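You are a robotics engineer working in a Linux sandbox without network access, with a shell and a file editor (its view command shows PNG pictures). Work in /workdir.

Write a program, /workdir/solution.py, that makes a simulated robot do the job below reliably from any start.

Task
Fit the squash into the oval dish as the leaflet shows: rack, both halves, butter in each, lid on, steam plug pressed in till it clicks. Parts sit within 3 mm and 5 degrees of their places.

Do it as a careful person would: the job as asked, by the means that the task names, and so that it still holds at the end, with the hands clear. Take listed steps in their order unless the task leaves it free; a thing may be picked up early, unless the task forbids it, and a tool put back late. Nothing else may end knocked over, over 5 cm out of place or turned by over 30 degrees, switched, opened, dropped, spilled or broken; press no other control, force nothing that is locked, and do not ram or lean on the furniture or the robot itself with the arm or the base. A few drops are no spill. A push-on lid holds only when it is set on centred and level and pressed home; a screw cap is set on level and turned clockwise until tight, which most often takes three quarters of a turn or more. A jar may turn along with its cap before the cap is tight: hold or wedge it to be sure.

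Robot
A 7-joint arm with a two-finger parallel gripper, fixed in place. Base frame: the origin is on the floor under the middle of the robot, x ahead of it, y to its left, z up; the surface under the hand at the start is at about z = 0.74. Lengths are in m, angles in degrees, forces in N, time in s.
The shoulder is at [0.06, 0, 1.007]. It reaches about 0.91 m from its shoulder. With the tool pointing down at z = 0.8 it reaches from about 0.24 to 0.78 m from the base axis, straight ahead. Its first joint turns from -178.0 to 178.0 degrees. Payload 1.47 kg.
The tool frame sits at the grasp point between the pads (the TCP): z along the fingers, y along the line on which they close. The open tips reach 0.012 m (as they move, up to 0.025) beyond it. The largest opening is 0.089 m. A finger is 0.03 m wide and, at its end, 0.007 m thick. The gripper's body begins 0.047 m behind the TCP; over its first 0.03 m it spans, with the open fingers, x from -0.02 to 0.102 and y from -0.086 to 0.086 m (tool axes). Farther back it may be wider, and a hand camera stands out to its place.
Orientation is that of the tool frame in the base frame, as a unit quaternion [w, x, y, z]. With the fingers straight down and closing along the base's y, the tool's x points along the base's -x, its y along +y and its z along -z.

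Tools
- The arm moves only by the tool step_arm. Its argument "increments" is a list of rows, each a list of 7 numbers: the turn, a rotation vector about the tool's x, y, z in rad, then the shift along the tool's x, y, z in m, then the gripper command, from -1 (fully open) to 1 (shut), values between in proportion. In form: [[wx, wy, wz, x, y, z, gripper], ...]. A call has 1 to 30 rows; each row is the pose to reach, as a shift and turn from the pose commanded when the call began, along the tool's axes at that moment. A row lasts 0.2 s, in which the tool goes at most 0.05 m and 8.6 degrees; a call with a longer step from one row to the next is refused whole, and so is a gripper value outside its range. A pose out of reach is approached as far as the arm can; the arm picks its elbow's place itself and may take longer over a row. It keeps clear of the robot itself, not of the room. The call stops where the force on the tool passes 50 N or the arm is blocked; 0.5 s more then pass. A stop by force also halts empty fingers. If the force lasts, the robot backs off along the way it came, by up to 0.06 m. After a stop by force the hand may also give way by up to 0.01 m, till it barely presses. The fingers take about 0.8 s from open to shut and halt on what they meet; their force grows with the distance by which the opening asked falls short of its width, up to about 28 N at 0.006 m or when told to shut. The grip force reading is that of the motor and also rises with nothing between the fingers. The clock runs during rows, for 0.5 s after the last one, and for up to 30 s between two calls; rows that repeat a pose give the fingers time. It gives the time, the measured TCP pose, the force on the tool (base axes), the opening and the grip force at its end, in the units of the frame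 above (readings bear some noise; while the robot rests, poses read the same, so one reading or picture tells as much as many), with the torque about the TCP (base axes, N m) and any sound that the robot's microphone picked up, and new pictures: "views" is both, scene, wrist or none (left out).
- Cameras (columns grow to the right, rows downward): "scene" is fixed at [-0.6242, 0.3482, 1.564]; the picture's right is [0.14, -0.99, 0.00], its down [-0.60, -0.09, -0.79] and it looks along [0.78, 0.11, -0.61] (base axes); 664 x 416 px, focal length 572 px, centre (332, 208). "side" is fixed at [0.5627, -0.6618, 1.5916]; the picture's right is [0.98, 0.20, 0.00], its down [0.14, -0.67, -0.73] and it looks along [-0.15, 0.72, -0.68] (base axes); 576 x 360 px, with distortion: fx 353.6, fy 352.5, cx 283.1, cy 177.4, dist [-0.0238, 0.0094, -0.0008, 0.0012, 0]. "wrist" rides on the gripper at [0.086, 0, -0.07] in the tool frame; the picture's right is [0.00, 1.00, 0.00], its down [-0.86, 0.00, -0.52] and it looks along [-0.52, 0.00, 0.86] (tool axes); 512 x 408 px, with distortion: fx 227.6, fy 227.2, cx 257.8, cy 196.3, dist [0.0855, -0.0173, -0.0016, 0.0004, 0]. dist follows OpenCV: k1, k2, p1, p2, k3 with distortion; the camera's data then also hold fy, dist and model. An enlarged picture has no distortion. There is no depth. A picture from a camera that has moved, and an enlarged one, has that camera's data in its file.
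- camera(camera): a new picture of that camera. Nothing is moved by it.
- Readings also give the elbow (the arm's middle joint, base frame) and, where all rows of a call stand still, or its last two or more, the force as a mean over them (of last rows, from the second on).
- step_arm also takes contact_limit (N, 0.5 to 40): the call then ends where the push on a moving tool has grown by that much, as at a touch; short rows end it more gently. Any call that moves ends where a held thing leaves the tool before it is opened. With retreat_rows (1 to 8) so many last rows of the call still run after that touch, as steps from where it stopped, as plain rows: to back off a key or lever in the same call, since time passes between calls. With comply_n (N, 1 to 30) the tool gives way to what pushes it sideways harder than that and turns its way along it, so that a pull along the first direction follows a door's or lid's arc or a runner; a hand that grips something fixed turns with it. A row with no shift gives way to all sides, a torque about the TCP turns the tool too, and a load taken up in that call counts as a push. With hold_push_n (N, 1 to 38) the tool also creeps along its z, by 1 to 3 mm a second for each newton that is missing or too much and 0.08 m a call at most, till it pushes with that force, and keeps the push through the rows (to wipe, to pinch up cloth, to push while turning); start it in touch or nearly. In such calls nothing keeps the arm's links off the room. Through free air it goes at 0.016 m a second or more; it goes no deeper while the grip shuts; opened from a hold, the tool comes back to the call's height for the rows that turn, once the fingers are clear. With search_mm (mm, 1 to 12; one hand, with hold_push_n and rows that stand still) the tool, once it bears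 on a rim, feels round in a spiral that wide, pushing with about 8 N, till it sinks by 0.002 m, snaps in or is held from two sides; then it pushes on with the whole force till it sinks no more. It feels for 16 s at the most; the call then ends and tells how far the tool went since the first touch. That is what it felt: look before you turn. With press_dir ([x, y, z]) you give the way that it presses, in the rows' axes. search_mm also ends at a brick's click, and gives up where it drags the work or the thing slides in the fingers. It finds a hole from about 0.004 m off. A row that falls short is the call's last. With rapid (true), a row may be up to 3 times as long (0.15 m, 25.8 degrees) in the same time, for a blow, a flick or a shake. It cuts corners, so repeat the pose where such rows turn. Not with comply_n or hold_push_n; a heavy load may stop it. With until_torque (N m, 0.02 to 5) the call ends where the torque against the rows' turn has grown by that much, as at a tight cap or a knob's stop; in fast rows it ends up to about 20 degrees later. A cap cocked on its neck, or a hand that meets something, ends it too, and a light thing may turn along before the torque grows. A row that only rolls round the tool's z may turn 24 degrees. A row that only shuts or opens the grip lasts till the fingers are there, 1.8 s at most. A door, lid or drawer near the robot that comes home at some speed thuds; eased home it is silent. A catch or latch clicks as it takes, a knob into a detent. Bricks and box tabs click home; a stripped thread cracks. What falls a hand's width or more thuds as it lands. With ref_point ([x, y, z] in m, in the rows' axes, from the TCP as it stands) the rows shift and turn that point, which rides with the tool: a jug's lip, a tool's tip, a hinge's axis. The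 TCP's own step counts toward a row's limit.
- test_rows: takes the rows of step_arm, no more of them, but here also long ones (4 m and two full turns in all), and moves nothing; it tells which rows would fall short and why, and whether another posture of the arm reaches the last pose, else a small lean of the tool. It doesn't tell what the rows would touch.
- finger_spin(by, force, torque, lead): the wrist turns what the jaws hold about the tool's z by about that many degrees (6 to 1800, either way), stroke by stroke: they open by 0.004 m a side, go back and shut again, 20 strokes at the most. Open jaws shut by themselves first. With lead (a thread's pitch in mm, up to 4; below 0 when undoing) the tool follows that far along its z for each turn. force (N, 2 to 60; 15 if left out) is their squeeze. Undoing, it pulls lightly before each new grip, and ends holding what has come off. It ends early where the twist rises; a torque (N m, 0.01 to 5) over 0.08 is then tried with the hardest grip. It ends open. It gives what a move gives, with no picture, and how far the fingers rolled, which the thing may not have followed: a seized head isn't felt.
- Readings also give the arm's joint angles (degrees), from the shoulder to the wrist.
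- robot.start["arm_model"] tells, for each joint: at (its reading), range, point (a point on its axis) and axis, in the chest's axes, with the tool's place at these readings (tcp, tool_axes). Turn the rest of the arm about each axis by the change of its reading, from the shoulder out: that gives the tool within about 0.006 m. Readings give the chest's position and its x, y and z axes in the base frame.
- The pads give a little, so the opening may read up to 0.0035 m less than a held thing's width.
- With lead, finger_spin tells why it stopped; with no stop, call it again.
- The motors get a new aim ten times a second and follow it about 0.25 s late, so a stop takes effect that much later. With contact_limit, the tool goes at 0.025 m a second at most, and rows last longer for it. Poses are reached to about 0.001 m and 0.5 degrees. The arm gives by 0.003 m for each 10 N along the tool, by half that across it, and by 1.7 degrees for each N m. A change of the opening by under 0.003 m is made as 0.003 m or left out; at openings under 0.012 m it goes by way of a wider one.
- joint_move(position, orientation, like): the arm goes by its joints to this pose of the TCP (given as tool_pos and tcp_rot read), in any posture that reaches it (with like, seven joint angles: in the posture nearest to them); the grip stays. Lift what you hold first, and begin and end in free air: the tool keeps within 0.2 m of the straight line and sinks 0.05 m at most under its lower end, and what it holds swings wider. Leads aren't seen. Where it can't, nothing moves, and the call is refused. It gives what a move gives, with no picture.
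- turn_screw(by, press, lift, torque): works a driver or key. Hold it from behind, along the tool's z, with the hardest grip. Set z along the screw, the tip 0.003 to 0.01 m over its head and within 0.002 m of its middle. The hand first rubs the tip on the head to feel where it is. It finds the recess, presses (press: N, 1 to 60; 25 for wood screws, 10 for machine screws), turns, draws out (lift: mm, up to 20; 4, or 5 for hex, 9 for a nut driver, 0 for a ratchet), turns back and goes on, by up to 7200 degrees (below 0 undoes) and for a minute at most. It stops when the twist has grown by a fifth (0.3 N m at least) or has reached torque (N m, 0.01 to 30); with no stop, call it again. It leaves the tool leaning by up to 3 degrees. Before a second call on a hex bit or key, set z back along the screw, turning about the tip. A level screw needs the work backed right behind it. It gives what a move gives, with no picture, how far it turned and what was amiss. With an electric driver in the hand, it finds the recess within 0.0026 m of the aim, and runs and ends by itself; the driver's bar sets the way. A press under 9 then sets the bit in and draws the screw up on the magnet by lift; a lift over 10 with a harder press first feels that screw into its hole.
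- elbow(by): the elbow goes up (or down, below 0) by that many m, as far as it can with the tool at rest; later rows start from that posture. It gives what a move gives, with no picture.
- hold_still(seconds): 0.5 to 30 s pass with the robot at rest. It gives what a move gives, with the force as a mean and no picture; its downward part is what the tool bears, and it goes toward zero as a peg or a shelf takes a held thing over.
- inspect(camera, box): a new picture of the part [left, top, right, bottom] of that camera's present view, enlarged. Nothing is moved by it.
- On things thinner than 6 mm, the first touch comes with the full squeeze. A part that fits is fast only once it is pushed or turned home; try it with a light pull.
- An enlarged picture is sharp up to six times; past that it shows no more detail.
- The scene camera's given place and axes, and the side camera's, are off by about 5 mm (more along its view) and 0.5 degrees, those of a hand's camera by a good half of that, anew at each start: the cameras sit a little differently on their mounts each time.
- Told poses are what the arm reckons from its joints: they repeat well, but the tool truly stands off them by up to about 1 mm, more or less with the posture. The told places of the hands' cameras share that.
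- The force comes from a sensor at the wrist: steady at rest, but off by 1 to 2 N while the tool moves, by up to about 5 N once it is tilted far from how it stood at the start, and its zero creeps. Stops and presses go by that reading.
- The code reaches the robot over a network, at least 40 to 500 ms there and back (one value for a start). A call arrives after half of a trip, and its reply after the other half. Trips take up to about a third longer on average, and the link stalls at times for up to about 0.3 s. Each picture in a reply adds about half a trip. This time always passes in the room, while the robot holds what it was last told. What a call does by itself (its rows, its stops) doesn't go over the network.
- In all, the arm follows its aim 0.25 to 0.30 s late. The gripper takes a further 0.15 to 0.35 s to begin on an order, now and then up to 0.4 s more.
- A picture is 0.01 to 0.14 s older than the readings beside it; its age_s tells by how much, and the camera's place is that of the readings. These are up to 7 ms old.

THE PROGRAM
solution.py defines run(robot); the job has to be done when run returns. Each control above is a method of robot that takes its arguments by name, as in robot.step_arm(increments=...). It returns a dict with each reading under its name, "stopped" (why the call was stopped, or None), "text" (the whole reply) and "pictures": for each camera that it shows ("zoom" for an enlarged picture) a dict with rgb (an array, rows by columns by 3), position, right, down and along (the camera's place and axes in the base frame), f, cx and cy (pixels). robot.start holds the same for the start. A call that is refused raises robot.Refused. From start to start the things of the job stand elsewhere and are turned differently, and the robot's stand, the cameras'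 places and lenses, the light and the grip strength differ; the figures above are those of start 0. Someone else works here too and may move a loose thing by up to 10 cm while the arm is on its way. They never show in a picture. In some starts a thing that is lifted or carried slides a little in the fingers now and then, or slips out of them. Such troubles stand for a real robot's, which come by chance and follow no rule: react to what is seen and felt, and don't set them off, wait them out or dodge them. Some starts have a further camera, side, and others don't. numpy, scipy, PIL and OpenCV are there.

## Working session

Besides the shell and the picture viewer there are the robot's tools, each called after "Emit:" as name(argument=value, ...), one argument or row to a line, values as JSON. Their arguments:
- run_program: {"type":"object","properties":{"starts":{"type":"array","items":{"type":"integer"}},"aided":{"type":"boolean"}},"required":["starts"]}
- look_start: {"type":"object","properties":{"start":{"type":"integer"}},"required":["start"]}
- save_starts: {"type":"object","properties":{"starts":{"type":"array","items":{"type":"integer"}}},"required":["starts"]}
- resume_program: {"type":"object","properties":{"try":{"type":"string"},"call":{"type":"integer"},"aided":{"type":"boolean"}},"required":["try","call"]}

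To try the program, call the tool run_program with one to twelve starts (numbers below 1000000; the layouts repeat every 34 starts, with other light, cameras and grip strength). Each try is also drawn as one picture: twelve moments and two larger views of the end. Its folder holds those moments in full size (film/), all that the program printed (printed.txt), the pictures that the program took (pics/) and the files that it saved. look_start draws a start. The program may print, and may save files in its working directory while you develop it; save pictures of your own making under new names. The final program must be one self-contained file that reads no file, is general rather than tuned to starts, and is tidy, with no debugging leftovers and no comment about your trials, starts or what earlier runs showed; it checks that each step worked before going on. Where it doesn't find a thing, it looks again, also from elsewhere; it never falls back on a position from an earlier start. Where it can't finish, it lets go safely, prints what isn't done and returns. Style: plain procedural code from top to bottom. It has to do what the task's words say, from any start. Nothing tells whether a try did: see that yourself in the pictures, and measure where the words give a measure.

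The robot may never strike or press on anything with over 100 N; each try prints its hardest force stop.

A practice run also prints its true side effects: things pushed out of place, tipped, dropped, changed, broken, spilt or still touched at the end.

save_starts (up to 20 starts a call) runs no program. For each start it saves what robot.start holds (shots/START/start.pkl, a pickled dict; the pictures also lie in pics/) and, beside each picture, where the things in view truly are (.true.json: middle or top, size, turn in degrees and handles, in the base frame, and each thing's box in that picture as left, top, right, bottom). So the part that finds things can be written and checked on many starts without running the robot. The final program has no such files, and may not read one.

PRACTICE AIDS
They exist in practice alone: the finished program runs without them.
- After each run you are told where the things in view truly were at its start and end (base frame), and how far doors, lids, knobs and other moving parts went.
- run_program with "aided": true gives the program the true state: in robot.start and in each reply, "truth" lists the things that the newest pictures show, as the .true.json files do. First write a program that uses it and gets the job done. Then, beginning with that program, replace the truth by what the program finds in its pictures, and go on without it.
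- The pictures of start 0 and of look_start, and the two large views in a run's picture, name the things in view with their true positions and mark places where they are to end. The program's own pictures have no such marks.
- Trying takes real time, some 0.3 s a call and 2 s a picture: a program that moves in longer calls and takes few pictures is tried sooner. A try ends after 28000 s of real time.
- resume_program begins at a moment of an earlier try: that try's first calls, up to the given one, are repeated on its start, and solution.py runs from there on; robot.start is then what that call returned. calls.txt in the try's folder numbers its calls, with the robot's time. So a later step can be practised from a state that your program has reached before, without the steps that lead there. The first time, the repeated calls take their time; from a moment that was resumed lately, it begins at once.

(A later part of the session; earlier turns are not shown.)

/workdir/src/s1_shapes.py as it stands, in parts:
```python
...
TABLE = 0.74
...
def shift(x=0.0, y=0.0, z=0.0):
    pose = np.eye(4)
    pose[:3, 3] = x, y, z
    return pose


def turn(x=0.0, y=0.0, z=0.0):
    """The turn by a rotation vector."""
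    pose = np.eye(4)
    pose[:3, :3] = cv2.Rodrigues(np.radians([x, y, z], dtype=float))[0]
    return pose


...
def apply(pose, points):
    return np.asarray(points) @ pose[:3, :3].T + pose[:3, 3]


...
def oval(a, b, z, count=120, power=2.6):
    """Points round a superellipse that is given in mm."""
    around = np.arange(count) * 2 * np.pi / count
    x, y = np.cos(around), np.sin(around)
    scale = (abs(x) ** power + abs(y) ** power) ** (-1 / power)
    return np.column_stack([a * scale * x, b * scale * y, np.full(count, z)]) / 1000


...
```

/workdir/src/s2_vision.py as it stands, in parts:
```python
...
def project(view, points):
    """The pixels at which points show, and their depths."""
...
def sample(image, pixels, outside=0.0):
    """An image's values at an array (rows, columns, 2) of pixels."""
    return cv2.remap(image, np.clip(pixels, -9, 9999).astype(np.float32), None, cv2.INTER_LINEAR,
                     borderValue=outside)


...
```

```bash
cd /workdir; cat src/s4_job.py
```

```text
# ---------------------------------------------------------------- ways to hold the parts

def grip(gaps, point, depth, heading, pitch, roll=0, cost=0.0, twist=0):
    """A way to hold a part: the finger tips reach depth beyond the point (both in mm).

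    The gaps (mm) are those on the way in, asked for when gripping, expected then and to let go.
    """
    wide, shut, width, loose = np.array(gaps) / 1000
    tool = (shift(*np.array(point) / 1000) @ pointing_down(heading) @ turn(y=pitch) @ turn(x=roll)
            @ turn(z=twist) @ shift(z=depth / 1000 - tip_reach(width)))
    return dict(tool=tool, wide=wide, shut=shut, width=width, loose=loose, cost=cost)


# The rack is held by its fin, a half by its wall, the lid by its knob, and butter only lightly.
# The plug is taken across its head as it lies, so the hand is nearly level when it goes in.
GRIPS = {
    "rack": [grip(gaps, (0, 0, 45), 15, heading + flip, pitch, cost=cost + abs(pitch) / 15)
             for gaps, heading, cost in (((36, 0, 8, 26), 90, 0), ((56, 0, 29, 46), 0, 4))
             for flip in (0, 180) for pitch in range(-75, 76, 15)],
    "half": [grip((40, 8, 18, 30), (0, 40 * side, 42), 8, 0, pitch, -10 * side, abs(pitch) / 8)
             for side in (-1, 1) for pitch in (0, 20, 40)],
    "butter": [grip((40, 24.5, 27, 32), (0, 0, 10.5 + pitch / 6), 0, 0, pitch, cost=pitch / 3)
               for pitch in (0, 8, 16)]
    + [grip((33, 24.5, 27, 32), (aside, 0, 12), 0, 0, 0, cost=8) for aside in (0, -3, 3)],
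    "lid": [grip((60, 0, 39, 56), (0, 0, max(54.5, 48 + pitch / 7)), 10, heading, pitch,
                 cost=pitch / 14) for heading in range(0, 360, 15) for pitch in range(0, 71, 14)],
    "plug": [grip((32, 0, 22, 34), (0, 0, 11), 6.5, 180, 82)],
}
# These serve to lay the plug down anew, and to stand up butter that lies on its side.
TURNING_GRIPS = {
    "butter": [grip((40, 24.5, 27, 40), (0, 0, 3), -4, 0, pitch) for pitch in (-45, 45)],
    "plug": [grip((30, 0, 22, 34), (0, 0, 6.5 + lean / 4), depth, 0, side * (90 + lean),
                  cost=abs(lean) / 15) for side in (-1, 1)
             for lean, depth in ((0, 7), (-6, 5), (6, 5), (-20, 4), (20, 4), (-40, -1), (40, -1))]
    + [grip((34, 0, 22, 34), (0, 0, 7.5), 4, 0, side * (90 + lean), cost=20, twist=twist)
       for side in (-1, 1) for lean in (-6, 0, 6) for twist in (-30, 30)]
    + [grip((35, 0, 27, 38), (aside, 0, 1.5), 6, 0, 0, roll, cost=2)
       for aside in (-8, 8) for roll in (-90, 90)]
    + [grip((32, 0, 22, 34), (0, 0, -3), 8, 0, pitch, cost=3) for pitch in (-135, 135)],
}
# Where the lid or the plug comes down on a rim, its seat is felt for at these offsets.
FEELING = {"lid": [turn(z=4), turn(z=-4)],
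           "plug": [shift(*aside) for aside in lathe([(3, 0)], 6)]}


def failures(job, tool):
    """How often a move has failed at about this tool pose."""
    return sum(distance(tool, other) < 0.02 and angle(tool, other) < 20 for other in job["failed"])


def easiest(job, name, pose, way, gap, points):
    """The least awkward tool pose that holds the part in this way and can lift it, with its cost."""
    spins = range(0, 360, 15 if part(name)["round"] else 180)
    tools = [squared(name, pose) @ turn(z=spin) @ way["tool"] for spin in spins]
    options = [(awkwardness(job, tool, gap, points) + 1.5 * failures(job, tool), tool)
               for tool in tools]
    holding = {**job, "held": name, "in hand": np.linalg.inv(way["tool"]), "gap": way["width"]}
    for cost, tool in sorted(options, key=lambda option: option[0]):
        if cost < np.inf and arm_joints(job["model"], raised(holding, tool)) is not None:
            return cost, tool
    return np.inf, tools[0]


def plan_move(job, name, start, goal, grips):
    """The best grip that takes the part from start to goal, with both tool poses; or None."""
    points = obstacles(job, but=[name])
    least, plan = np.inf, None
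    for way in sorted(grips, key=lambda other: other["cost"]):
        if way["cost"] >= least:
            break
        take_cost, take = easiest(job, name, start, way, way["wide"], points)
        if way["cost"] + take_cost >= least:
            continue
        put_cost, put = easiest(job, name, goal, way, way["loose"], points)
        cost = way["cost"] + take_cost + put_cost
        if cost < least and all(arm_joints(job["model"], shift(z=0.08) @ tool) is not None
                                for tool in line(take, put, 0.05)[9:-9:6]):
            least, plan = cost, dict(way, take=take, put=put, goal=goal, cost=cost)
    return plan


# ---------------------------------------------------------------- taking and putting

def take(job, name, plan, overview):
    """Grip the part, checking on the way down that it is still there; True once it is held.

    The overview tells best where the part was, the close views how the grip has moved it.
    """
    pose, tool = job["places"][name], plan["take"]
    job["opening"] = plan["wide"]
    if not travel(job, tool):
        return False
    for height in (0.035, 0):
        slide(job, shift(z=height) @ tool, limit=4)
        arrived = distance(shift(z=height) @ tool, job["tool"]) < 0.003
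        view = look_at(job, name, pose)
        seen, share = measure(job, [overview, view], name, pose, 0.003)
        if not arrived or share < FITS or distance(seen, pose) > 0.012:
            return False
        pose, tool = seen, seen @ between(pose, tool)
    before = fit([view], name, pose, 0.002, GRIPPED)[0]
    bias = (middle(name, before) - middle(name, job["places"][name]))[:2]
    if name == "plug" or np.linalg.norm(bias) > 0.003:
        bias *= 0
    tool[2, 3] = max(tool[2, 3], job["tool"][2, 3])
    if distance(tool, job["tool"]) > 0.0012 and not slide(job, tool, 0.002, 4):
        return False
    set_opening(job, plan["shut"])
    view = look_at(job, name, pose)
    seen, share = fit([view], name, pose, 0.002, GRIPPED)
    if abs(job["gap"] - plan["width"]) > 0.004 or share < FITS:
        set_opening(job, plan["wide"])
        return False
    pose = job["places"][name] = shift(*-bias) @ seen
    job["handled"].add(name)
    job.update({"held": name, "grip": plan, "in hand": between(job["tool"], pose),
                "as seen": between(pose, fit_held(view, name, seen, job["tool"])[0])})
    return True


def check_hold(job):
    """Measure the part in the hand, since it may slide; False where it doesn't show there."""
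    name, tool, way = job["held"], job["tool"], job["grip"]
    if job["gap"] < max(way["width"] - 0.006, way["shut"] + 0.0008):
        let_go(job)
        job["places"][name][2, 3] = TABLE
        return False
    expected = tool @ job["in hand"] @ job["as seen"]
    seen, share = fit_held(look_at(job, name, expected), name, expected, tool)
    if share > FITS and (distance(seen, expected) > 0.0012 or angle(seen, expected) > 1.5):
        job["in hand"] = between(tool, seen) @ np.linalg.inv(job["as seen"])
    return share > FITS


def let_go(job):
    job["places"][job["held"]] = job["tool"] @ job["in hand"]
    job["held"] = None
    set_opening(job, job["grip"]["loose"])
    rise(job)


def tool_for(job, goal):
    """The tool pose that brings the held part to the goal."""
    planned = job["grip"]["put"] @ job["in hand"]
    return likest(job["held"], goal, planned) @ np.linalg.inv(job["in hand"])


def carry(job, goal):
    """Bring the held part over the goal; False where it is lost or doesn't get there."""
    risen = rise(job)
    if not check_hold(job) or not risen:
        return False
    arrived = travel(job, tool_for(job, goal))
    return check_hold(job) and arrived


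def clicked(job):
    return "snap" in job["heard"] or "click" in job["heard"]


def press_down(job, depth, force, step):
    """Go down in small steps that give way to side forces; True once the depth is reached.

    At the force, or at a click, the hand eases off instead.
    """
    unloaded, floor, pressed = job["force"], job["tool"][2, 3] - depth + 0.0015, np.zeros(3)
    job["heard"] = ""
    slide(job, shift(z=-depth) @ job["tool"], 0.001, 2.5)
    while job["tool"][2, 3] > floor:
        push = job["force"] - unloaded
        move = np.append(np.clip(0.0004 * push[:2], -step, step), -step)
        if (clicked(job) or push[2] > force or pressed[2] < -0.045
                or not follow(job, [shift(*move) @ job["tool"]] * 3)):
            follow(job, line(job["tool"], shift(*-pressed) @ job["tool"], 0.005))
            return False
        pressed += move
    return True


def set_down(job, goal):
    """Lower the held part to the goal; False where it is lost or meets something too early."""
    for offset in [shift()] + FEELING.get(job["held"], []) * in_dish(job, goal):
        arrived = slide(job, shift(z=0.012) @ tool_for(job, goal @ offset), limit=4)
        if not check_hold(job) or not arrived:
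            return False
        tool = tool_for(job, goal @ offset)
        if distance(shift(z=0.012) @ tool, job["tool"]) > 0.001:
            slide(job, shift(z=0.012) @ tool, 0.002, 4)
        for limit in (2.5, 4):
            slide(job, shift(z=-0.001) @ tool, 0.001, limit)
            short = job["tool"][2, 3] - tool[2, 3]
            if short < 0.0025:
                return True
        if (job["held"] == "rack" and short < 0.007
                or job["held"] == "plug" and press_down(job, short, 6, 0.0008)):
            return True
        follow(job, [shift(z=0.012) @ tool] * 2)
    return False


def goal_as_seen(job, goal):
    """The goal after a last look at what the held part goes into; None where that has moved."""
    if not in_dish(job, goal):
        return goal
    if job["held"] == "plug":
        lid = job["places"]["lid"]
        seen, contrast = fit_hole(look_at(job, "lid", lid), lid)
        return seen @ between(lid, goal) if contrast > STANDS_OUT else None
    view = look(job)
    hide(view, apply(job["tool"] @ job["in hand"], np.vstack(part(job["held"])["hulls"])))
    rim = project(view, apply(job["places"]["dish"], oval(137, 85, 74)))[0]
    bare = sample(evidence(view, TABLE_COLOUR), rim[None]) > 0.5
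    return goal if bare.mean() < 0.1 else None


def move_part(job, name, plan, overview):
    """Take the part to the plan's goal; where that is blocked or gone, put it back."""
    if not take(job, name, plan, overview):
        job["failed"].append(plan["take"])
        return False
    goal = goal_as_seen(job, plan["goal"]) if carry(job, plan["goal"]) else None
    arrived = goal is not None and set_down(job, goal)
    if job["held"] and not arrived:
        job["failed"].append(plan["put"])
        put_back(job)
    if job["held"]:
        let_go(job)
    return arrived


def put_back(job):
    """Lower the held part until it touches, where it was taken from if the hand gets there."""
    job["grip"]["put"] = job["grip"]["take"]
    tool = tool_for(job, job["places"][job["held"]])
    if not travel(job, tool):
        tool = shift(z=tool[2, 3] - job["tool"][2, 3]) @ job["tool"]
    if slide(job, shift(z=0.012) @ tool, limit=4):
        slide(job, shift(z=-0.001) @ tool, 0.001, 2.5)


def plan_detour(job, name, goal):
    """A plan to lay the part on a free spot of the table from which it goes best to the goal."""
    shape, others = part(name), obstacles(job, but=[name])
    lies = [job["first seen"][name]]
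    if shape["round"]:
        spots = [pose[:3, 3] for owner, pose in job["first seen"].items()
                 if owner == name or kind(owner) in ("rack", "half", "lid")]
        lies = [shift(*spot[:2], TABLE) @ turn(z=bearing(spot) + side) @ shape["rests"][0]
                for spot in spots for side in (130, 180, 230)]
    onward = [(plan_move(job, name, lie, goal, GRIPS[kind(name)]), lie) for lie in lies
              if cdist(apply(lie, shape["body"])[:, :2], others[:, :2]).min() > 0.008]
    onward = sorted((option for option in onward if option[0]), key=lambda other: other[0]["cost"])
    for drop in (0, 0.007):
        for _, lie in onward:
            plan = plan_move(job, name, job["places"][name], shift(z=drop) @ lie,
                             TURNING_GRIPS.get(kind(name), GRIPS[kind(name)]))
            if plan:
                return plan
    return None


# ---------------------------------------------------------------- the job

def check_dish(job):
    """Measure the dish anew; what is in it has gone along with it.

    The lid hides the dish's rim: a covered dish is followed by the butter, or else by the knob.
    """
    places = job["places"]
    last = {name: pose for name, pose in places.items() if in_dish(job, pose)}
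    if locate(job, "lid" if "lid" in last else "dish") is None:
        return False
    if "lid" in last:
        knob = (places["lid"] - last.pop("lid"))[:2, 3] * ("lid" in job["done"])
        sights = [(name, *glance(job, name)) for name in last if kind(name) == "butter"]
        shifts = [(pose - last[name])[:2, 3] for name, _, pose, share in sights
                  if share > FITS_WELL]
        moved = shift(*np.mean(shifts or [knob], axis=0))
    else:
        moved = likest("dish", places["dish"], last["dish"]) @ np.linalg.inv(last["dish"])
    places.update({name: moved @ pose for name, pose in last.items()})
    return True


def in_place(job, name, tolerance):
    pose = job["places"][name]
    goal = likest(name, place_for(job, name), pose)
    return distance(pose, goal) < tolerance and angle(pose, goal) < 3.5


def fit_part(job, name, tolerance):
    """Bring the part to its place and see it there; False where that can't be done."""
    placings = 0
    overview = locate(job, name)
    for _ in range(ATTEMPTS):
        if overview is None or in_place(job, name, tolerance if placings < 2 else FAIR):
            break
        pose = job["places"][name]
        goal = shift(z=PLUG_DROP * (name == "plug")) @ place_for(job, name)
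        direct = plan_move(job, name, pose, goal, GRIPS[kind(name)])
        plan = direct or plan_detour(job, name, goal)
        if plan is None:
            break
        if move_part(job, name, plan, overview) and direct:
            placings += 1
            job["places"][name] = likest(name, place_for(job, name), job["places"][name])
        overview = locate(job, name) if check_dish(job) else None
    return overview is not None and in_place(job, name, FAIR)


def press_plug(job):
    """Press on the plug's head with shut fingers; True once it has clicked."""
    way = grip((0, 0, 0, 0), (0, 0, 15), 0, 0, 0)
    _, tool = easiest(job, "plug", job["places"]["plug"], way, 0, obstacles(job, but=["plug"]))
    job["opening"] = 0
    if not travel(job, tool) or not slide(job, shift(z=0.008) @ tool):
        return False
    press_down(job, 0.018, 42, 0.002)
    rise(job)
    return clicked(job)


def assemble(job):
    """Do the steps in their order; gives what went wrong, or None."""
    take_posture(job)
    survey(job, ["dish", "rack", "half 1", "half 2", "leaflet",
                 "butter 1", "butter 2", "lid", "plug", "stand"])
    for name in ("dish", "rack"):
        if name not in job["places"]:
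            return f"the {name} was not found"
    if not calibrate(job):
        return "the hand camera could not be checked on the rack"
    if not check_dish(job):
        return "the dish was not found"
    for name in PLACES:
        if name == "lid":
            for earlier in job["done"][1:]:
                if not fit_part(job, earlier, FAIR):
                    job["done"].remove(earlier)
                    return f"{earlier} has left its place"
        if not fit_part(job, name, FAIR if name == "plug" else CLOSE):
            return f"{name} could not be brought to its place"
        job["done"].append(name)
    for _ in range(3):
        has_clicked = press_plug(job)
        for name in ("lid", "plug"):
            if not fit_part(job, name, FAIR):
                job["done"].remove(name)
                return f"the {name} has left its place"
        if has_clicked:
            job["done"].append("click")
            return None
    return "the plug did not click"


def run(robot):
    pictures = robot.start["pictures"]
    scene = camera_pose(pictures["scene"])
    table_middle = scene[:3, 3] + scene[:3, 2] * (TABLE - scene[2, 3]) / scene[2, 2]
    job = {"robot": robot, "model": robot.start["arm_model"], "ahead": bearing(table_middle),
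           "lens": pictures["wrist"], "correction": shift(), "opening": WIDE_OPEN, "heard": "",
           "places": {}, "first seen": {}, "held": None, "handled": set(), "failed": [],
           "done": []}
    take_readings(job, robot.start)
    job["camera"] = between(job["tool"], camera_pose(pictures["wrist"]))
    try:
        trouble = assemble(job)
    except robot.Refused as refusal:
        trouble = f"a call was refused: {refusal}"
    if job["held"]:
        slide(job, shift(z=TABLE - job["tool"][2, 3]) @ job["tool"], 0.002, 3)
        let_go(job)
    follow(job, line(job["tool"], shift(z=0.05) @ raised(job, job["tool"]), 0.02))
    if trouble:
        undone = [step for step in [*PLACES, "click"] if step not in job["done"]]
        print(f"Not done: {', '.join(undone)} ({trouble}).")
    else:
        print("Done: rack, halves, butter and lid are in place, and the plug has clicked.")
```

```bash
cd /workdir; cat src/x_log.py; cat dev/lg.py; cat dev/show.sh dev/bad.sh
```

```text
# ================= dev-only logging (not part of the final program)
import pickle as _pk, time as _tm, traceback as _tb, sys as _sys
_LOG = dict(pics=[], fits=[], calls=[]); _S = dict(t=0, truth=None, depth=0)
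_NAMES={'rack':('steaming rack',.03),'half':('small squash half',.025),'butter':('herb butter round',.009),'lid':('domed lid',.0303),'plug':('steam plug',.0015),'dish':('oval dish',.037),'stand':('plug stand',.007)}
np.set_printoptions(suppress=True, precision=1, linewidth=200)
def _err(name, T):
    n, h = _NAMES[kind(name)]; c = apply(T, [0, 0, h])
    o = '%s tilt %.1f' % (c * 1e3, tilt(T))
    ts = [t for t in _S['truth'] or [] if t['name'] == n]
    if ts:
        t = min(ts, key=lambda t: np.linalg.norm(t['centre'] - c))
        o += ' ERR %s ttilt %s' % ((c - t['centre']) * 1e3, t['tilt'])
        if not part(name)['round']: o += ' dyaw %.1f' % (wrap(2 * (np.degrees(np.arctan2(T[1, 0], T[0, 0])) - t['yaw'])) / 2)
    return o
def _say(*a): print('%6.1f' % _S['t'], ' ' * _S['depth'], *a)
class _Proxy:
    def __init__(s, r): s._r = r; s.start = r.start; s.Refused = r.Refused
    def __getattr__(s, n):
        def f(**k):
            try: r = getattr(s._r, n)(**k)
            except s.Refused as e: _say('REFUSED', e); raise
            _S['t'] = r.get('t', _S['t'])
            _LOG['calls'].append((n, {a: b for a, b in r.items() if a not in ('pictures', 'text')}))
            if r.get('pictures'):
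                _S['truth'] = r.get('truth'); j = _S['job']
                for p in r['pictures'].values():
                    p['id'] = len(_LOG['pics']) + 1
                    _LOG['pics'].append(dict(pic=dict(p, rgb=cv2.imencode('.png', np.asarray(p['rgb']))[1]), T=j['tool'], gap=j['gap'], truth=r.get('truth'), corr=j['correction'], held=j['held'], places=dict(j['places']), call=len(_LOG['calls'])))
            if r.get('stopped') or r.get('heard'): _say('call', len(_LOG['calls']), 'STOP', (r.get('stopped') or '')[:90], 'heard', r.get('heard'), 'F', r.get('force'), r.get('tool_pos'))
            return r
        return f
def _trace(fn, show):
    g = globals()[fn]
    def w(*a, **k):
        if a and isinstance(a[0], dict) and 'robot' in a[0]: _S['job'] = a[0]
        _S['depth'] += 1
        try: r = g(*a, **k)
        finally: _S['depth'] -= 1
        o = show(r, *a, **k)
        if o is not None: _say(fn, o)
        return r
    globals()[fn] = w
def _fit(r, views, name, start, span, doubt=None, pivot=None, up=2):
    who = _sys._getframe(up).f_code.co_name
    who = who.replace('glance', 'locate')
    if who in ('locate', 'take', 'goal_as_seen', 'notice'):  
        _LOG['fits'].append(dict(who=who, ids=[v.get('id') for v in views], name=name, start=start, pose=r[0], share=r[1], doubt=doubt))
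        return '%s %s pics %s share %.2f %s' % (who, name, [v.get('id') for v in views], r[1], _err(name, r[0]))
def _tl(T): return '%s lean %.0f roll %.0f' % (T[:3, 3] * 1e3, 180 - tilt(T), lean_and_roll(T)[1])
def _last(): return next(c for n, c in reversed(_LOG['calls']) if 'joint angles' in c)
_trace('take_readings', lambda r, *a: None)
_trace('fit', _fit); _trace('measure', lambda r, j, *a: _fit(r, *a, up=3))
_trace('fit_glass', lambda r, v, p: 'contrast %.1f %s' % (r[1], _err('lid', r[0])))
_trace('fit_hole', lambda r, v, p: 'contrast %.1f moved %s %s' % (r[1], (r[0] - p)[:3, 3] * 1e3, _err('lid', r[0])))
_trace('goal_as_seen', lambda r, j, g: '-> False' if r is None else None)
_trace('move_joints', lambda r, j, t: ('FAILED %s' % _tl(t)) if not r else 'from %s' % [c['joint angles'] for n, c in _LOG['calls'] if 'joint angles' in c][-2])
_trace('fit_held', lambda r, v, n, e, t: 'share %.2f moved %.1f mm %.1f deg' % (r[1], distance(r[0], e) * 1e3, angle(r[0], e)))
_trace('fit_mount', lambda r, s, k: 'corr %s %s miss %.2f holes %s %s' % (r[0][:3, 3] * 1e3, turn_vector(r[0]) * 10, r[2], [len(x[1]) for x in s], _err('rack', r[1])))
_trace('fit_leaflet', lambda r, *a: '%s yaw %.0f' % (apply(r, [0, .0965, 0]) * 1e3, turn_vector(r)[2]) + str([(t['centre'], t['yaw']) for p in _LOG['pics'] for t in p['truth'] or [] if 'leaflet' in t['name']][:1]))
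_trace('follow', lambda r, j, p, **k: None if r or _last().get('stopped') else 'FELL SHORT %s of %s %s' % (_tl(j['tool']), _tl(p[-1]), _last()['joint angles']))
_trace('plan_move', lambda r, j, n, *a: '%s ' % n + ('NONE' if r is None else 'take %s put %s w %.0f' % (_tl(r['take']), _tl(r['put']), r['width'] * 1e3)))
_trace('take', lambda r, j, n, *a: '%s %s gap %s grip %s call %d %s' % (n, r, j['gap'], _last()['grasp_force'], len(_LOG['calls']), _last()['joint angles']))
_trace('check_hold', lambda r, j, *a: '%s pic %d gap %s ' % (r, len(_LOG['pics']), j['gap']) + (_err(j['held'], j['tool'] @ j['in hand']) + ' inhand %s' % (j['in hand'][:3, 3] * 1e3) if j['held'] else 'LOST'))
_trace('set_down', lambda r, j, g: '%s ' % r + ('off %s F %s %s' % ((j['tool'] - tool_for(j, g))[:3, 3] * 1e3, j['force'], _last()['joint angles']) if j['held'] else ''))
_trace('press_down', lambda r, j, d, f, s: '%s depth %.1f F %s' % (r, d * 1e3, j['force']))
_trace('in_place', lambda r, j, n, t: '%s %s off %s' % (n, r, (j['places'][n] - place_for(j, n))[:3, 3] * 1e3))
_trace('press_plug', lambda r, j: '%s %s' % (r, [c['force'] for n, c in _LOG['calls'][-26:] if 'force' in c and c['force'][2] > 3]))
for _n in ('survey', 'calibrate', 'fit_part', 'put_back', 'move_part'):
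    _trace(_n, lambda r, j, *a: '%s -> %s' % (a[0] if a else '', r))
_trace('locate', lambda r, j, n: None if r is None or np.allclose(j['places'][n][:3, 3], _LOG['fits'][-1]['pose'][:3, 3], atol=5e-4) else 'BETTER %s %s' % (n, _err(n, j['places'][n])))
_trace('go_to_see', lambda r, j, *a, **k: None if r else 'FAILED %s' % (a,))
_run = run
def run(robot):
    t = _tm.time(), _tm.process_time()
    try: _run(_Proxy(robot))
    except Exception: print(_tb.format_exc())
    print('real %.0f s cpu %.0f s calls %d pics %d' % (_tm.time() - t[0], _tm.process_time() - t[1], len(_LOG['calls']), len(_LOG['pics'])))
    print('\n' * 3000)
    _pk.dump(_LOG, open('log.pkl', 'wb'))
import sys,time; sys.path.insert(0,'/workdir')
from dev.plan import *
from dev.mont import mont
np.set_printoptions(suppress=True,precision=1,linewidth=200)
_c={}
def LOG(r):
    if r not in _c: _c[r]=pickle.load(open(glob.glob('/workdir/runs/%s/log.pkl'%r)[0],'rb'))
    return _c[r]
def E(r,i): return LOG(r)['pics'][i-1]
def V(r,i):
    l=E(r,i); v=make_view(dict(l['pic'],rgb=cv2.imdecode(l['pic']['rgb'],1)),l['corr']); hide_hand(v,l['T'],l['gap']); return v
def terr(l,name,T):
    n,h=NAMES[kind(name)]; c=apply(T,[0,0,h]); ts=[t for t in l['truth'] or [] if t['name']==n]
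    if not ts: return None,None
    t=min(ts,key=lambda t:np.linalg.norm(t['centre']-c)); return (c-t['centre'])*1e3,t
def draw(v,name,T,label='',span=.002,size=300,also=None):
    e=match_edges(v,coloured(v,part(name)['colour']+part(name).get('shine',[])),name,T,span); px=project(v,apply(T,outline(v,name,T)[0]))[0]
    c=(px.min(0)+px.max(0))/2; k=size/(1.35*np.ptp(px,axis=0).max()); M=np.array([[k,0,size/2-k*c[0]],[0,k,size/2-k*c[1]]])
    im=cv2.warpAffine(np.uint8(255*v['rgb'][...,::-1].clip(0,1)**.7),M,(size,size),flags=cv2.INTER_CUBIC); h=cv2.warpAffine(v['hidden'],M,(size,size))>.5
    cv2.drawContours(im,cv2.findContours(np.uint8(h),1,1)[0],-1,(255,0,255),1)
    f=lambda p:tuple(np.int32(np.round(M@np.r_[p,1])).tolist())
    for p in px: cv2.circle(im,f(p),1,(255,255,0),-1)
    for p,o in zip(e['pixels'],e['worth']>e['worth'].max(initial=0)*.9): cv2.circle(im,f(p),1,(0,255,0) if o else (0,0,255),-1)
    cv2.putText(im,label,(3,14),0,.45,(0,255,255),1); return im
if __name__=='__main__':
    cols,w=int(sys.argv[1]),int(sys.argv[2]); ims=[]
    for a in sys.argv[3:]:
        if '_' in a: r=a; continue
        im=cv2.imdecode(E(r,int(a))['pic']['rgb'],1)[...,::-1].copy(); cv2.putText(im,r+' '+a,(3,20),0,.7,(0,255,255),2); ims.append(im)
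    cv2.imwrite('/tmp/m1.png',mont(ims,cols,w,int(w*408/512)))
#!/bin/sh
# show.sh RUN t0 t1 [extra-exclude-regex]
grep -v '^$' runs/$1/printed.txt | grep -vE "fit_part|move_part|move_joints from|STOP stopped in row [0-9]*: the force on the tool changed${4:+|$4}" | sed -e 's/measure //; s/check_hold/hold/; s/share //' | tr -s ' ' | cut -c1-${W:-140} | uniq | awk -v a=$2 -v b=$3 '$1+0>=a && $1+0<=b'
#!/bin/sh
# show only the unusual lines of runs
for r in "$@"; do echo "== $r"; grep -E 'LOST|FELL|FAILED|(goal_as_seen|survey|calibrate|fit_part).*-> False|take .* False|check_hold False|set_down False|put_back|Traceback|Error|^Not|press_plug False|press_down True|press_down False depth [0-9]\.|BETTER|in_place .*False off \[ *-?[0-9]\.[0-9]? +-?[0-9]\.|fit_hole contrast (1|2.[01])' runs/$r/printed.txt | grep -v 'FELL SHORT.*90[7-9]\..\] lean [01] ' | tr -s ' ' | cut -c1-${W:-120} | awk '{k=$2$3$4$5; if(k!=p) print; p=k}' | head -${N:-10}; done
```

```bash
cd /workdir; W=170 sh dev/show.sh 017_start18 335 385 | head -60
```

```text
 336.5 locate butter 1 pics [85] 1.00 [562.6 503.7 787. ] tilt 0.0 ERR [-1.4 -0.3 -0. ] ttilt 0
 338.8 locate butter 2 pics [86] 1.00 [482.8 410.1 787. ] tilt 0.0 ERR [-0.2 0.1 0. ] ttilt 0
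 340.8 locate lid pics [87] 0.96 [522.3 456.4 837.3] tilt 0.0 ERR [-0.7 0.4 0.3] ttilt 0 dyaw -1.8
 340.8 in_place lid True off [ 0.5 -0.8 -0.1]
 343.8 locate plug pics [88] 1.00 [376.5 345.6 751. ] tilt 90.0 ERR [-0.5 -0.4 0. ] ttilt 90
 343.8 in_place plug False off [-147.2 -111.4 -117.1]
 343.8 plan_move plug NONE
 343.8 plan_move plug take [569.4 169.7 769.2] lean 8 roll -49 put [531.4 440.6 888.1] lean 82 roll 77 w 22
 343.8 plan_move plug take [570.5 181.2 769.2] lean 8 roll 0 put [531.4 440.6 888.1] lean 82 roll 77 w 22
 343.8 plan_move plug take [562.4 189.3 769.2] lean 8 roll 49 put [531.4 440.6 888.1] lean 82 roll 77 w 22
 343.8 plan_move plug NONE
 343.8 plan_move plug take [380.6 347.3 770.8] lean 6 roll -25 put [563.3 178.6 770.8] lean 6 roll 0 w 22
 351.4 take plug pics [88, 89] 0.62 [376.5 345.7 751. ] tilt 90.0 ERR [-0.5 -0.3 -0. ] ttilt 90
 354.3 take plug pics [88, 90] 0.09 [376.5 345.6 751. ] tilt 90.0 ERR [-0.5 -0.4 0. ] ttilt 90
 354.3 take plug False gap 0.03 grip 0.1 call 222 [48.6, 17.6, -0.9, 133.1, -5.6, 24.0, 30.3]
 362.2 locate lid pics [91] 0.95 [522.3 456.5 837.3] tilt 0.0 ERR [-0.7 0.5 0.3] ttilt 0 dyaw -1.8
 364.2 locate butter 1 pics [92] 1.00 [562.8 504.1 787. ] tilt 0.0 ERR [-1.2 0.1 -0. ] ttilt 0
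 366.4 locate butter 2 pics [93] 0.97 [482.9 410.4 787. ] tilt 0.0 ERR [-0.1 0.4 0. ] ttilt 0
 368.9 locate plug pics [94] 1.00 [376.3 345.4 751. ] tilt 90.0 ERR [-0.7 -0.6 0. ] ttilt 90
 368.9 in_place plug False off [-147.4 -111.6 -117.1]
 368.9 plan_move plug NONE
 368.9 plan_move plug take [569.4 169.7 769.2] lean 8 roll -49 put [531.4 440.7 888.1] lean 82 roll 77 w 22
 368.9 plan_move plug take [570.5 181.2 769.2] lean 8 roll 0 put [531.4 440.7 888.1] lean 82 roll 77 w 22
 368.9 plan_move plug take [562.4 189.3 769.2] lean 8 roll 49 put [531.4 440.7 888.1] lean 82 roll 77 w 22
 368.9 plan_move plug NONE
 368.9 plan_move plug take [380.3 347.1 770.8] lean 6 roll -25 put [563.3 178.6 770.8] lean 6 roll 0 w 22
 376.2 take plug pics [94, 95] 0.61 [376.3 345.5 751. ] tilt 90.0 ERR [-0.7 -0.5 -0. ] ttilt 90
 379.1 take plug pics [94, 96] 0.08 [376.2 345.4 751. ] tilt 90.0 ERR [-0.8 -0.6 0. ] ttilt 90
 379.1 take plug False gap 0.0304 grip 0.1 call 237 [43.7, 17.7, 3.8, 133.1, -8.6, 23.9, 32.2]
```

```bash
cd /workdir; export OMP_NUM_THREADS=1; W=170 sh dev/show.sh 017_start27 285 310 plan_move | head -20; python3 -m dev.lg 3 420 017_start18 88 89 90
```

```text
 285.4 locate lid pics [78] 0.96 [452.6 354.2 837.3] tilt 0.0 ERR [-0.4 0.2 0.3] ttilt 0 dyaw -2.0
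 285.4 in_place lid True off [-0. 0.4 0.1]
 288.1 locate plug pics [79] 1.00 [311.7 463.4 751. ] tilt 90.0 ERR [-0.3 0.4 -0. ] ttilt 90
 288.1 in_place plug False off [-141.9 110.3 -116.9]
 299.4 take plug pics [79, 80] 0.26 [311.7 463.4 751. ] tilt 90.0 ERR [-0.3 0.4 -0. ] ttilt 90
 299.4 take plug False gap 0.0304 grip 0.1 call 201 [63.1, 24.4, -0.1, 112.7, -7.9, 45.2, 116.2]
 308.9 locate lid pics [81] 0.95 [452.7 354.2 837.3] tilt 0.0 ERR [-0.3 0.2 0.3] ttilt 0 dyaw -2.0
```

View /tmp/m1.png

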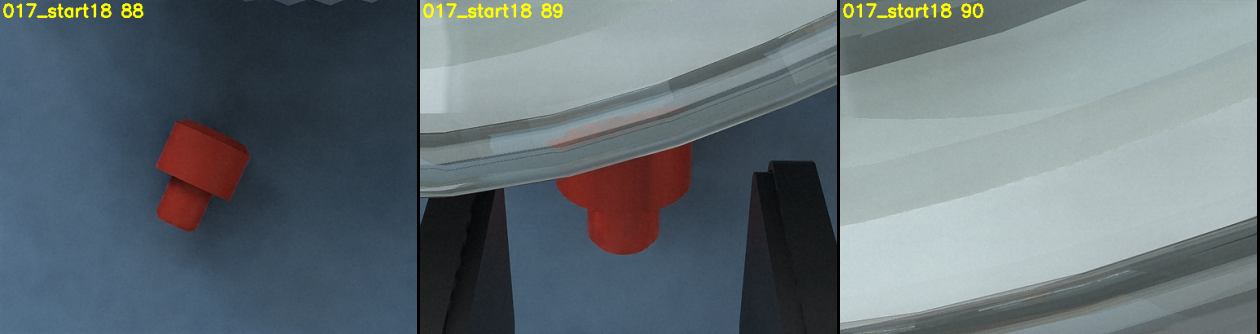

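```bash
cd /workdir; export OMP_NUM_THREADS=1; python3 -m dev.lg 3 420 017_start27 79 80 017_start32 1 2 3 4; W=170 sh dev/show.sh 017_start32 0 200 | head -30
```

```text
 21.4 notice rack pics [4] 1.00 [737.1 57.3 770. ] tilt 0.0 ERR [ 0.1 -1.7 -0. ] ttilt 0 dyaw 0.4
 21.4 notice half 1 pics [4] 1.00 [466.9 111.1 765. ] tilt 0.0 ERR [-0.1 -1.9 0. ] ttilt 0
 21.4 notice half 2 pics [4] 1.00 [466.9 111.1 765. ] tilt 0.0 ERR [-0.1 -1.9 0. ] ttilt 0
 21.4 notice half 2 pics [2] 0.94 [573.6 223.7 765. ] tilt 0.0 ERR [ 1.6 -1.3 0. ] ttilt 0
 21.4 notice butter 1 pics [2] 1.00 [226.7 485. 754. ] tilt 90.0 ERR [ 0.7 -1. 1. ] ttilt 0
 21.4 notice butter 2 pics [2] 1.00 [226.7 485. 754. ] tilt 90.0 ERR [ 0.7 -1. 1. ] ttilt 0
 21.4 notice butter 2 pics [2] 0.97 [225.6 485.1 749. ] tilt 0.0 ERR [-0.4 -0.9 -4. ] ttilt 0
 21.4 notice butter 2 pics [2] 0.94 [194. 446.8 754. ] tilt 90.0 ERR [ 0. -1.2 1. ] ttilt 0
 21.4 notice plug pics [4] 0.97 [601. 553.4 741.5] tilt 0.0 ERR [347. 285.4 -9.5] ttilt 90
 21.4 notice stand pics [2] 1.00 [275.2 538.2 747. ] tilt 0.0
 44.2 follow FELL SHORT [-174.4 483.5 959. ] lean 25 roll -2 of [-181.7 493.5 960.9] lean 25 roll -1 [176.6, -2.3, -60.5, 129.2, -5.3, 26.9, 5.5]
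 44.2 go_to_see FAILED (array([-0.3, 0.6, 0.7]), 0.33, 0)
 45.3 REFUSED it found no way there; nothing moved
 45.3 move_joints FAILED [-174.4 483.5 959. ] lean 25 roll -2
 99.8 survey ['dish', 'rack', 'half 1', 'half 2', 'leaflet', 'butter 1', 'butter 2', 'lid', 'plug', 'stand'] -> False
Not done: rack, half 1, half 2, butter 1, butter 2, lid, plug, click (the dish was not found).
real 82 s cpu 6 s calls 49 pics 19
```

View /tmp/m1.png

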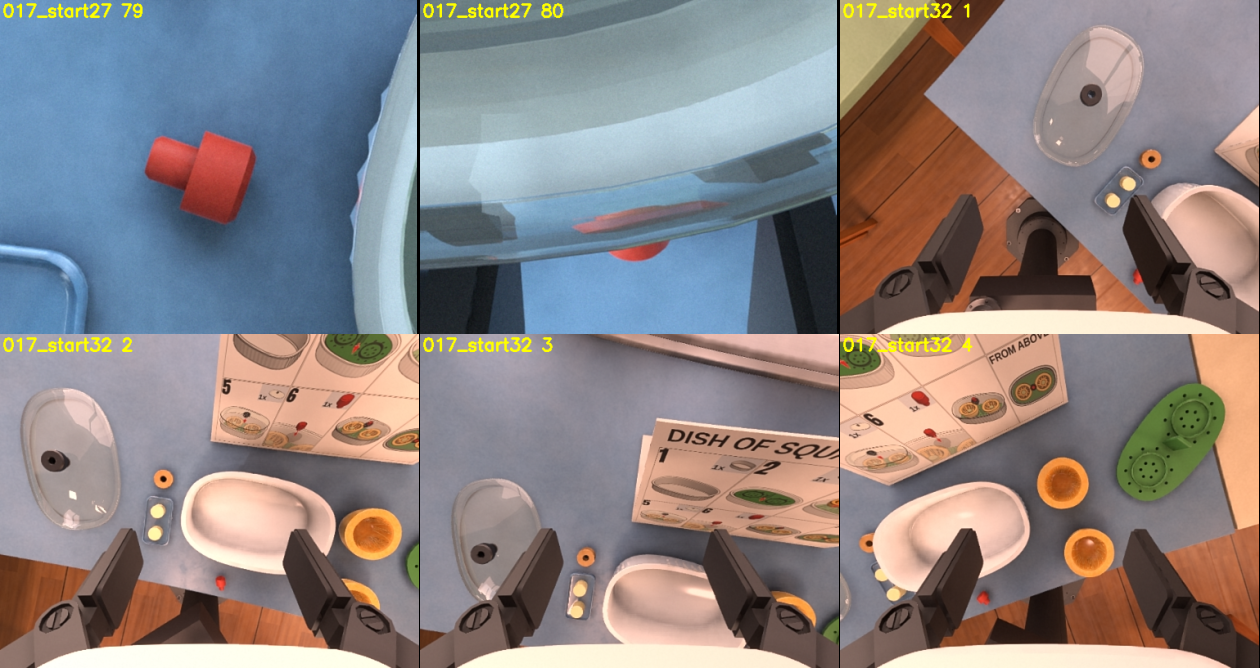

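```bash
cd /workdir; export OMP_NUM_THREADS=1; sed -n 1,60p dev/plan.py; cat > dev/cast.py <<'EOF'
from dev.lg import *
import os
runs=sorted(os.path.basename(os.path.dirname(p)) for p in glob.glob('runs/01[3-9]*/log.pkl'))
seen=set()
for r in runs:
    s=r.split('start')[1]
    if s in seen or r.startswith('014'): continue
    seen.add(s)
    l=E(r,2); v=V(r,2)
    t=[t for t in l['truth'] if t['name']=='oval dish']
    if not t: print(r,'no dish'); continue
    t=t[0]; D=shift(*t['centre'][:2],TABLE)@turn(z=t['yaw'])
    def col(pts):
        px=project(v,apply(D,pts))[0][None]; c=sample(v['rgb'],px)[0]; h=sample(v['hidden'],px,1)[0]; return np.median(c[h==0],0)
    rim=col(oval(139,87,74)); fl=col(oval(80,45,6)); tab=col(np.vstack([oval(200,150,0),oval(300,170,0),oval(250,160,0)]))
    body=np.median(v['rgb'][385:400,150:350].reshape(-1,3),0)
    f=lambda c:'%3.0f %.2f %.2f'%(c[1]*255,c[0]/c[1],c[2]/c[1])
    print('%-12s'%r,'rim',f(rim),'| floor',f(fl),'| table',f(tab),'| body',f(body),'| tab/floor',f(tab/fl))
    _c.clear() if '_c' in globals() else None
    import dev.lg; dev.lg._c.clear()
EOF
python3 -m dev.cast
```

```text
import sys,time; sys.path.insert(0,'/workdir')
from dev.common import *
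from dev.sol import *
NAMES={'rack':('steaming rack',.03),'half':('small squash half',.025),'butter':('herb butter round',.009),'lid':('domed lid',.0303),'plug':('steam plug',.0015),'dish':('oval dish',.037),'stand':('plug stand',.007)}
def tpose(k,t): return shift(*t['centre'])@turn(z=t['yaw'])@(turn(y=-90) if t['tilt']>45 else shift())@shift(z=-NAMES[k][1])
def mk(s):
    d,th=load(s); P={}
    for k,(n,h) in NAMES.items():
        for i,t in enumerate([t for t in th if t['name']==n]): P[k+(' %d'%(i+1) if k in('half','butter') else '')]=tpose(k,t)
    for t in th:
        if 'leaflet' in t['name']: P['leaflet']=shift(*t['centre'][:2],TABLE)@turn(z=t['yaw'])@shift(y=-.0965)
    P.setdefault('leaflet',pickle.load(open('/workdir/dev/leaf.pkl','rb'))[s])
    return dict(model=d['arm_model'],places=P,held=None,gap=.089,opening=.089,failed=[],**{'first seen':dict(P)})
if __name__=='__main__':
  for s in range(int(sys.argv[1]),int(sys.argv[2])):
    job=mk(s); o='%2d'%s; t0=time.time()
    for n in PLACES:
        g=shift(z=PLUG_DROP*(n=='plug'))@place_for(job,n); p=plan_move(job,n,job['places'][n],g,GRIPS[kind(n)])
        f=lambda T:'%.0f/%.0f'%(180-tilt(T),lean_and_roll(T)[1])
        o+=' | %s '%n[0]+('NONE' if p is None else f(p['take'])+' '+f(p['put'])+('E' if n=='rack' and p['width']>.02 else ''))
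        if p is None:
            p=plan_detour(job,n,g); o+=' DETOUR '+('NONE' if p is None else f(p['take'])+' '+f(p['put'])+' w%.0f room %.0f'%(p['width']*1e3,1e3*clearance(p['take'],p['wide'],obstacles(job,[n]))))
        elif n=='plug': o+=str(np.round(arm_joints(job['model'],p['put'])).astype(int))
        job['places'][n]=place_for(job,n)
    print(o,'%.0fs'%(time.time()-t0),flush=True)
013_start1   rim 232 0.95 1.05 | floor 208 0.93 1.06 | table 122 0.77 1.25 | body  49 0.94 1.10 | tab/floor 150 0.83 1.18
013_start13  rim 254 1.00 1.00 | floor 239 0.99 1.02 | table 131 0.84 1.17 | body  82 1.11 0.90 | tab/floor 140 0.85 1.15
013_start2   rim 186 0.99 0.98 | floor 169 0.99 0.97 | table  88 0.82 1.15 | body 239 1.00 1.00 | tab/floor 133 0.83 1.18
013_start3   rim 199 0.97 1.04 | floor 180 0.96 1.04 | table  91 0.79 1.22 | body  33 1.00 1.04 | tab/floor 129 0.82 1.18
013_start7   rim 234 0.96 1.02 | floor 216 0.95 1.03 | table 122 0.80 1.20 | body 254 1.00 1.00 | tab/floor 144 0.84 1.16
013_start8   rim 203 1.02 1.01 | floor 182 1.02 1.00 | table  93 0.85 1.19 | body 240 1.03 0.99 | tab/floor 130 0.84 1.18
015_start10  rim 233 0.95 1.04 | floor 202 0.94 1.05 | table 128 0.77 1.08 | body  68 1.03 0.81 | tab/floor 162 0.81 1.03
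015_start12  rim 222 1.00 0.98 | floor 202 1.00 0.96 | table 119 0.85 1.12 | body 250 1.01 0.98 | tab/floor 151 0.85 1.16
015_start14  rim 206 1.02 1.02 | floor 186 1.01 1.01 | table 106 0.88 1.13 | body 238 1.02 1.01 | tab/floor 145 0.87 1.12
015_start15  rim 236 0.97 1.04 | floor 217 0.97 1.05 | table 132 0.77 1.22 | body 254 1.00 1.00 | tab/floor 155 0.79 1.16
015_start16  rim 231 0.95 1.07 | floor 208 0.95 1.10 | table 115 0.80 1.20 | body 255 1.00 1.00 | tab/floor 140 0.84 1.09
015_start17  rim 193 0.97 1.04 | floor 184 0.97 1.04 | table 100 0.84 1.23 | body 238 1.01 1.00 | tab/floor 139 0.87 1.18
015_start5   rim 185 0.97 1.02 | floor 158 0.96 1.03 | table  84 0.89 1.13 | body  48 1.33 0.91 | tab/floor 136 0.93 1.10
016_start18  rim 209 0.96 1.03 | floor 189 0.95 1.01 | table 104 0.77 1.21 | body 248 0.95 1.02 | tab/floor 140 0.81 1.19
016_start19  rim 240 1.04 0.97 | floor 230 1.03 0.94 | table 130 0.90 1.08 | body 254 1.00 1.00 | tab/floor 144 0.87 1.15
016_start20  rim 246 1.00 1.00 | floor 221 1.00 1.00 | table 129 0.84 1.14 | body 219 1.03 0.99 | tab/floor 149 0.84 1.14
016_start21  rim 217 0.97 1.04 | floor 190 0.94 1.03 | table  99 0.86 1.20 | body  46 1.10 0.84 | tab/floor 134 0.92 1.16
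016_start22  rim 243 0.99 1.01 | floor 222 0.98 1.03 | table 138 0.79 1.18 | body  44 1.01 1.00 | tab/floor 158 0.80 1.15
016_start23  rim 221 1.02 1.01 | floor 193 1.02 1.00 | table 115 0.87 1.04 | body 247 1.00 1.00 | tab/floor 152 0.85 1.05
017_start24  rim 254 0.99 1.00 | floor 230 0.97 1.01 | table 134 0.80 1.20 | body  53 0.99 0.99 | tab/floor 148 0.83 1.19
017_start25  rim 196 0.95 1.04 | floor 181 0.95 1.04 | table 105 0.78 1.23 | body 255 0.98 1.00 | tab/floor 148 0.82 1.18
017_start26  rim 199 1.01 1.02 | floor 186 1.01 0.99 | table 103 0.86 1.13 | body 242 1.02 0.99 | tab/floor 141 0.85 1.14
017_start27  rim 215 0.90 1.08 | floor 203 0.90 1.07 | table 128 0.73 1.23 | body 254 0.95 1.00 | tab/floor 161 0.81 1.15
017_start28  rim 181 1.00 1.03 | floor 160 0.98 1.05 | table  90 0.85 1.14 | body 211 1.00 1.01 | tab/floor 143 0.87 1.09
017_start29  rim 153 1.02 1.00 | floor 161 1.03 1.00 | table  93 0.84 1.15 | body 219 1.06 0.97 | tab/floor 147 0.81 1.15
017_start30  rim 221 0.98 1.01 | floor 203 0.97 1.00 | table 129 0.83 1.00 | body  54 1.01 0.94 | tab/floor 162 0.86 1.00
017_start31  rim 197 0.98 1.03 | floor 174 0.98 1.03 | table  98 0.77 1.22 | body 210 1.00 1.00 | tab/floor 144 0.79 1.18
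017_start32  rim 237 1.08 0.90 | floor 206 1.23 0.91 | table 124 1.19 0.95 | body 255 1.00 0.94 | tab/floor 153 0.97 1.03
017_start33  rim 226 0.94 1.07 | floor 192 0.93 1.11 | table 113 0.82 1.25 | body  50 0.96 1.11 | tab/floor 150 0.88 1.13
017_start6   rim 188 0.92 1.09 | floor 170 0.95 1.09 | table  94 0.76 1.28 | body 255 1.00 1.00 | tab/floor 140 0.80 1.18
```

Emit:
save_starts(
  starts=[40,41,42,43,44,45,46,47,48,49,50,51,52,53,54,55,56,57,58,59],
)

```text
shots/40: start.pkl, pics/000_scene.true.json, pics/000_wrist.true.json, pics/000_side.true.json
shots/41: start.pkl, pics/000_scene.true.json, pics/000_wrist.true.json, pics/000_side.true.json
shots/42: start.pkl, pics/000_scene.true.json, pics/000_wrist.true.json, pics/000_side.true.json
shots/43: start.pkl, pics/000_scene.true.json, pics/000_wrist.true.json, pics/000_side.true.json
shots/44: start.pkl, pics/000_scene.true.json, pics/000_wrist.true.json, pics/000_side.true.json
shots/45: start.pkl, pics/000_scene.true.json, pics/000_wrist.true.json, pics/000_side.true.json
shots/46: start.pkl, pics/000_scene.true.json, pics/000_wrist.true.json, pics/000_side.true.json
shots/47: start.pkl, pics/000_scene.true.json, pics/000_wrist.true.json, pics/000_side.true.json
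shots/48: start.pkl, pics/000_scene.true.json, pics/000_wrist.true.json, pics/000_side.true.json
shots/49: start.pkl, pics/000_scene.true.json, pics/000_wrist.true.json, pics/000_side.true.json
shots/50: start.pkl, pics/000_scene.true.json, pics/000_wrist.true.json, pics/000_side.true.json
shots/51: start.pkl, pics/000_scene.true.json, pics/000_wrist.true.json, pics/000_side.true.json
shots/52: start.pkl, pics/000_scene.true.json, pics/000_wrist.true.json, pics/000_side.true.json
shots/53: start.pkl, pics/000_scene.true.json, pics/000_wrist.true.json, pics/000_side.true.json
shots/54: start.pkl, pics/000_scene.true.json, pics/000_wrist.true.json, pics/000_side.true.json
shots/55: start.pkl, pics/000_scene.true.json, pics/000_wrist.true.json, pics/000_side.true.json
shots/56: start.pkl, pics/000_scene.true.json, pics/000_wrist.true.json, pics/000_side.true.json
shots/57: start.pkl, pics/000_scene.true.json, pics/000_wrist.true.json, pics/000_side.true.json
shots/58: start.pkl, pics/000_scene.true.json, pics/000_wrist.true.json, pics/000_side.true.json
shots/59: start.pkl, pics/000_scene.true.json, pics/000_wrist.true.json, pics/000_side.true.json
```

```bash
cd /workdir; cat dev/common.py dev/mont.py; ls shots | wc -l; ls shots/40 shots/40/pics; ls dev
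```

```text
import pickle, json, glob, os, numpy as np, cv2
def load(s):
    d=pickle.load(open(f'/workdir/shots/{s}/start.pkl','rb'))
    th=[]
    for f in sorted(glob.glob(f'/workdir/shots/{s}/pics/*.true.json')):
        for t in json.load(open(f))['things']:
            if not any(t['name']==u['name'] and t['centre']==u['centre'] for u in th): th.append(t)
    return d,th
import sys; sys.path.insert(0,'/workdir')
from dev.common import *
def mont(ims,cols,w,h):
    out=[]
    for im in ims:
        k=min(w/im.shape[1],h/im.shape[0])
        r=cv2.resize(im,None,fx=k,fy=k,interpolation=cv2.INTER_AREA if k<1 else cv2.INTER_CUBIC)
        c=np.zeros((h,w,3),np.uint8); c[:min(h,r.shape[0]),:min(w,r.shape[1])]=r[:h,:w]; out.append(c)
    while len(out)%cols: out.append(np.zeros((h,w,3),np.uint8))
    return np.vstack([np.hstack(out[i:i+cols]) for i in range(0,len(out),cols)])
if __name__=='__main__':
    out,cols,w,h=sys.argv[1],*map(int,sys.argv[2:5])
    ims=[]
    for f in sys.argv[5:]:
        im=cv2.imread(f); cv2.putText(im,f[-32:],(3,14),0,0.5,(0,255,255),1); ims.append(im)
    cv2.imwrite(out,mont(ims,cols,w,h))
60
shots/40:
pics
start.pkl

shots/40/pics:
000_scene.json
000_scene.png
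000_scene.true.json
000_side.json
000_side.png
000_side.true.json
000_wrist.json
000_wrist.png
000_wrist.true.json
bad.sh
cal1.py
cast.py
col.py
common.py
corr4.npy
draw.py
ed.py
geo.py
held.py
holdtest.py
lay.py
leaf.pkl
lg.py
logm.py
mock.py
mock.sh
mont.py
placeerr.py
plan.py
show.sh
sol.py
t1.py
t2.py
truecal.py
```

Emit:
save_starts(
  starts=[60,61,62,63,64,65,66,67,68,69,70,71,72,73,74,75,76,77,78,79],
)

```text
shots/60: start.pkl, pics/000_scene.true.json, pics/000_wrist.true.json, pics/000_side.true.json
shots/61: start.pkl, pics/000_scene.true.json, pics/000_wrist.true.json, pics/000_side.true.json
shots/62: start.pkl, pics/000_scene.true.json, pics/000_wrist.true.json, pics/000_side.true.json
shots/63: start.pkl, pics/000_scene.true.json, pics/000_wrist.true.json, pics/000_side.true.json
shots/64: start.pkl, pics/000_scene.true.json, pics/000_wrist.true.json, pics/000_side.true.json
shots/65: start.pkl, pics/000_scene.true.json, pics/000_wrist.true.json, pics/000_side.true.json
shots/66: start.pkl, pics/000_scene.true.json, pics/000_wrist.true.json, pics/000_side.true.json
shots/67: start.pkl, pics/000_scene.true.json, pics/000_wrist.true.json, pics/000_side.true.json
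shots/68: start.pkl, pics/000_scene.true.json, pics/000_wrist.true.json, pics/000_side.true.json
shots/69: start.pkl, pics/000_scene.true.json, pics/000_wrist.true.json, pics/000_side.true.json
shots/70: start.pkl, pics/000_scene.true.json, pics/000_wrist.true.json, pics/000_side.true.json
shots/71: start.pkl, pics/000_scene.true.json, pics/000_wrist.true.json, pics/000_side.true.json
shots/72: start.pkl, pics/000_scene.true.json, pics/000_wrist.true.json, pics/000_side.true.json
shots/73: start.pkl, pics/000_scene.true.json, pics/000_wrist.true.json, pics/000_side.true.json
shots/74: start.pkl, pics/000_scene.true.json, pics/000_wrist.true.json, pics/000_side.true.json
shots/75: start.pkl, pics/000_scene.true.json, pics/000_wrist.true.json, pics/000_side.true.json
shots/76: start.pkl, pics/000_scene.true.json, pics/000_wrist.true.json, pics/000_side.true.json
shots/77: start.pkl, pics/000_scene.true.json, pics/000_wrist.true.json, pics/000_side.true.json
shots/78: start.pkl, pics/000_scene.true.json, pics/000_wrist.true.json, pics/000_side.true.json
shots/79: start.pkl, pics/000_scene.true.json, pics/000_wrist.true.json, pics/000_side.true.json
```

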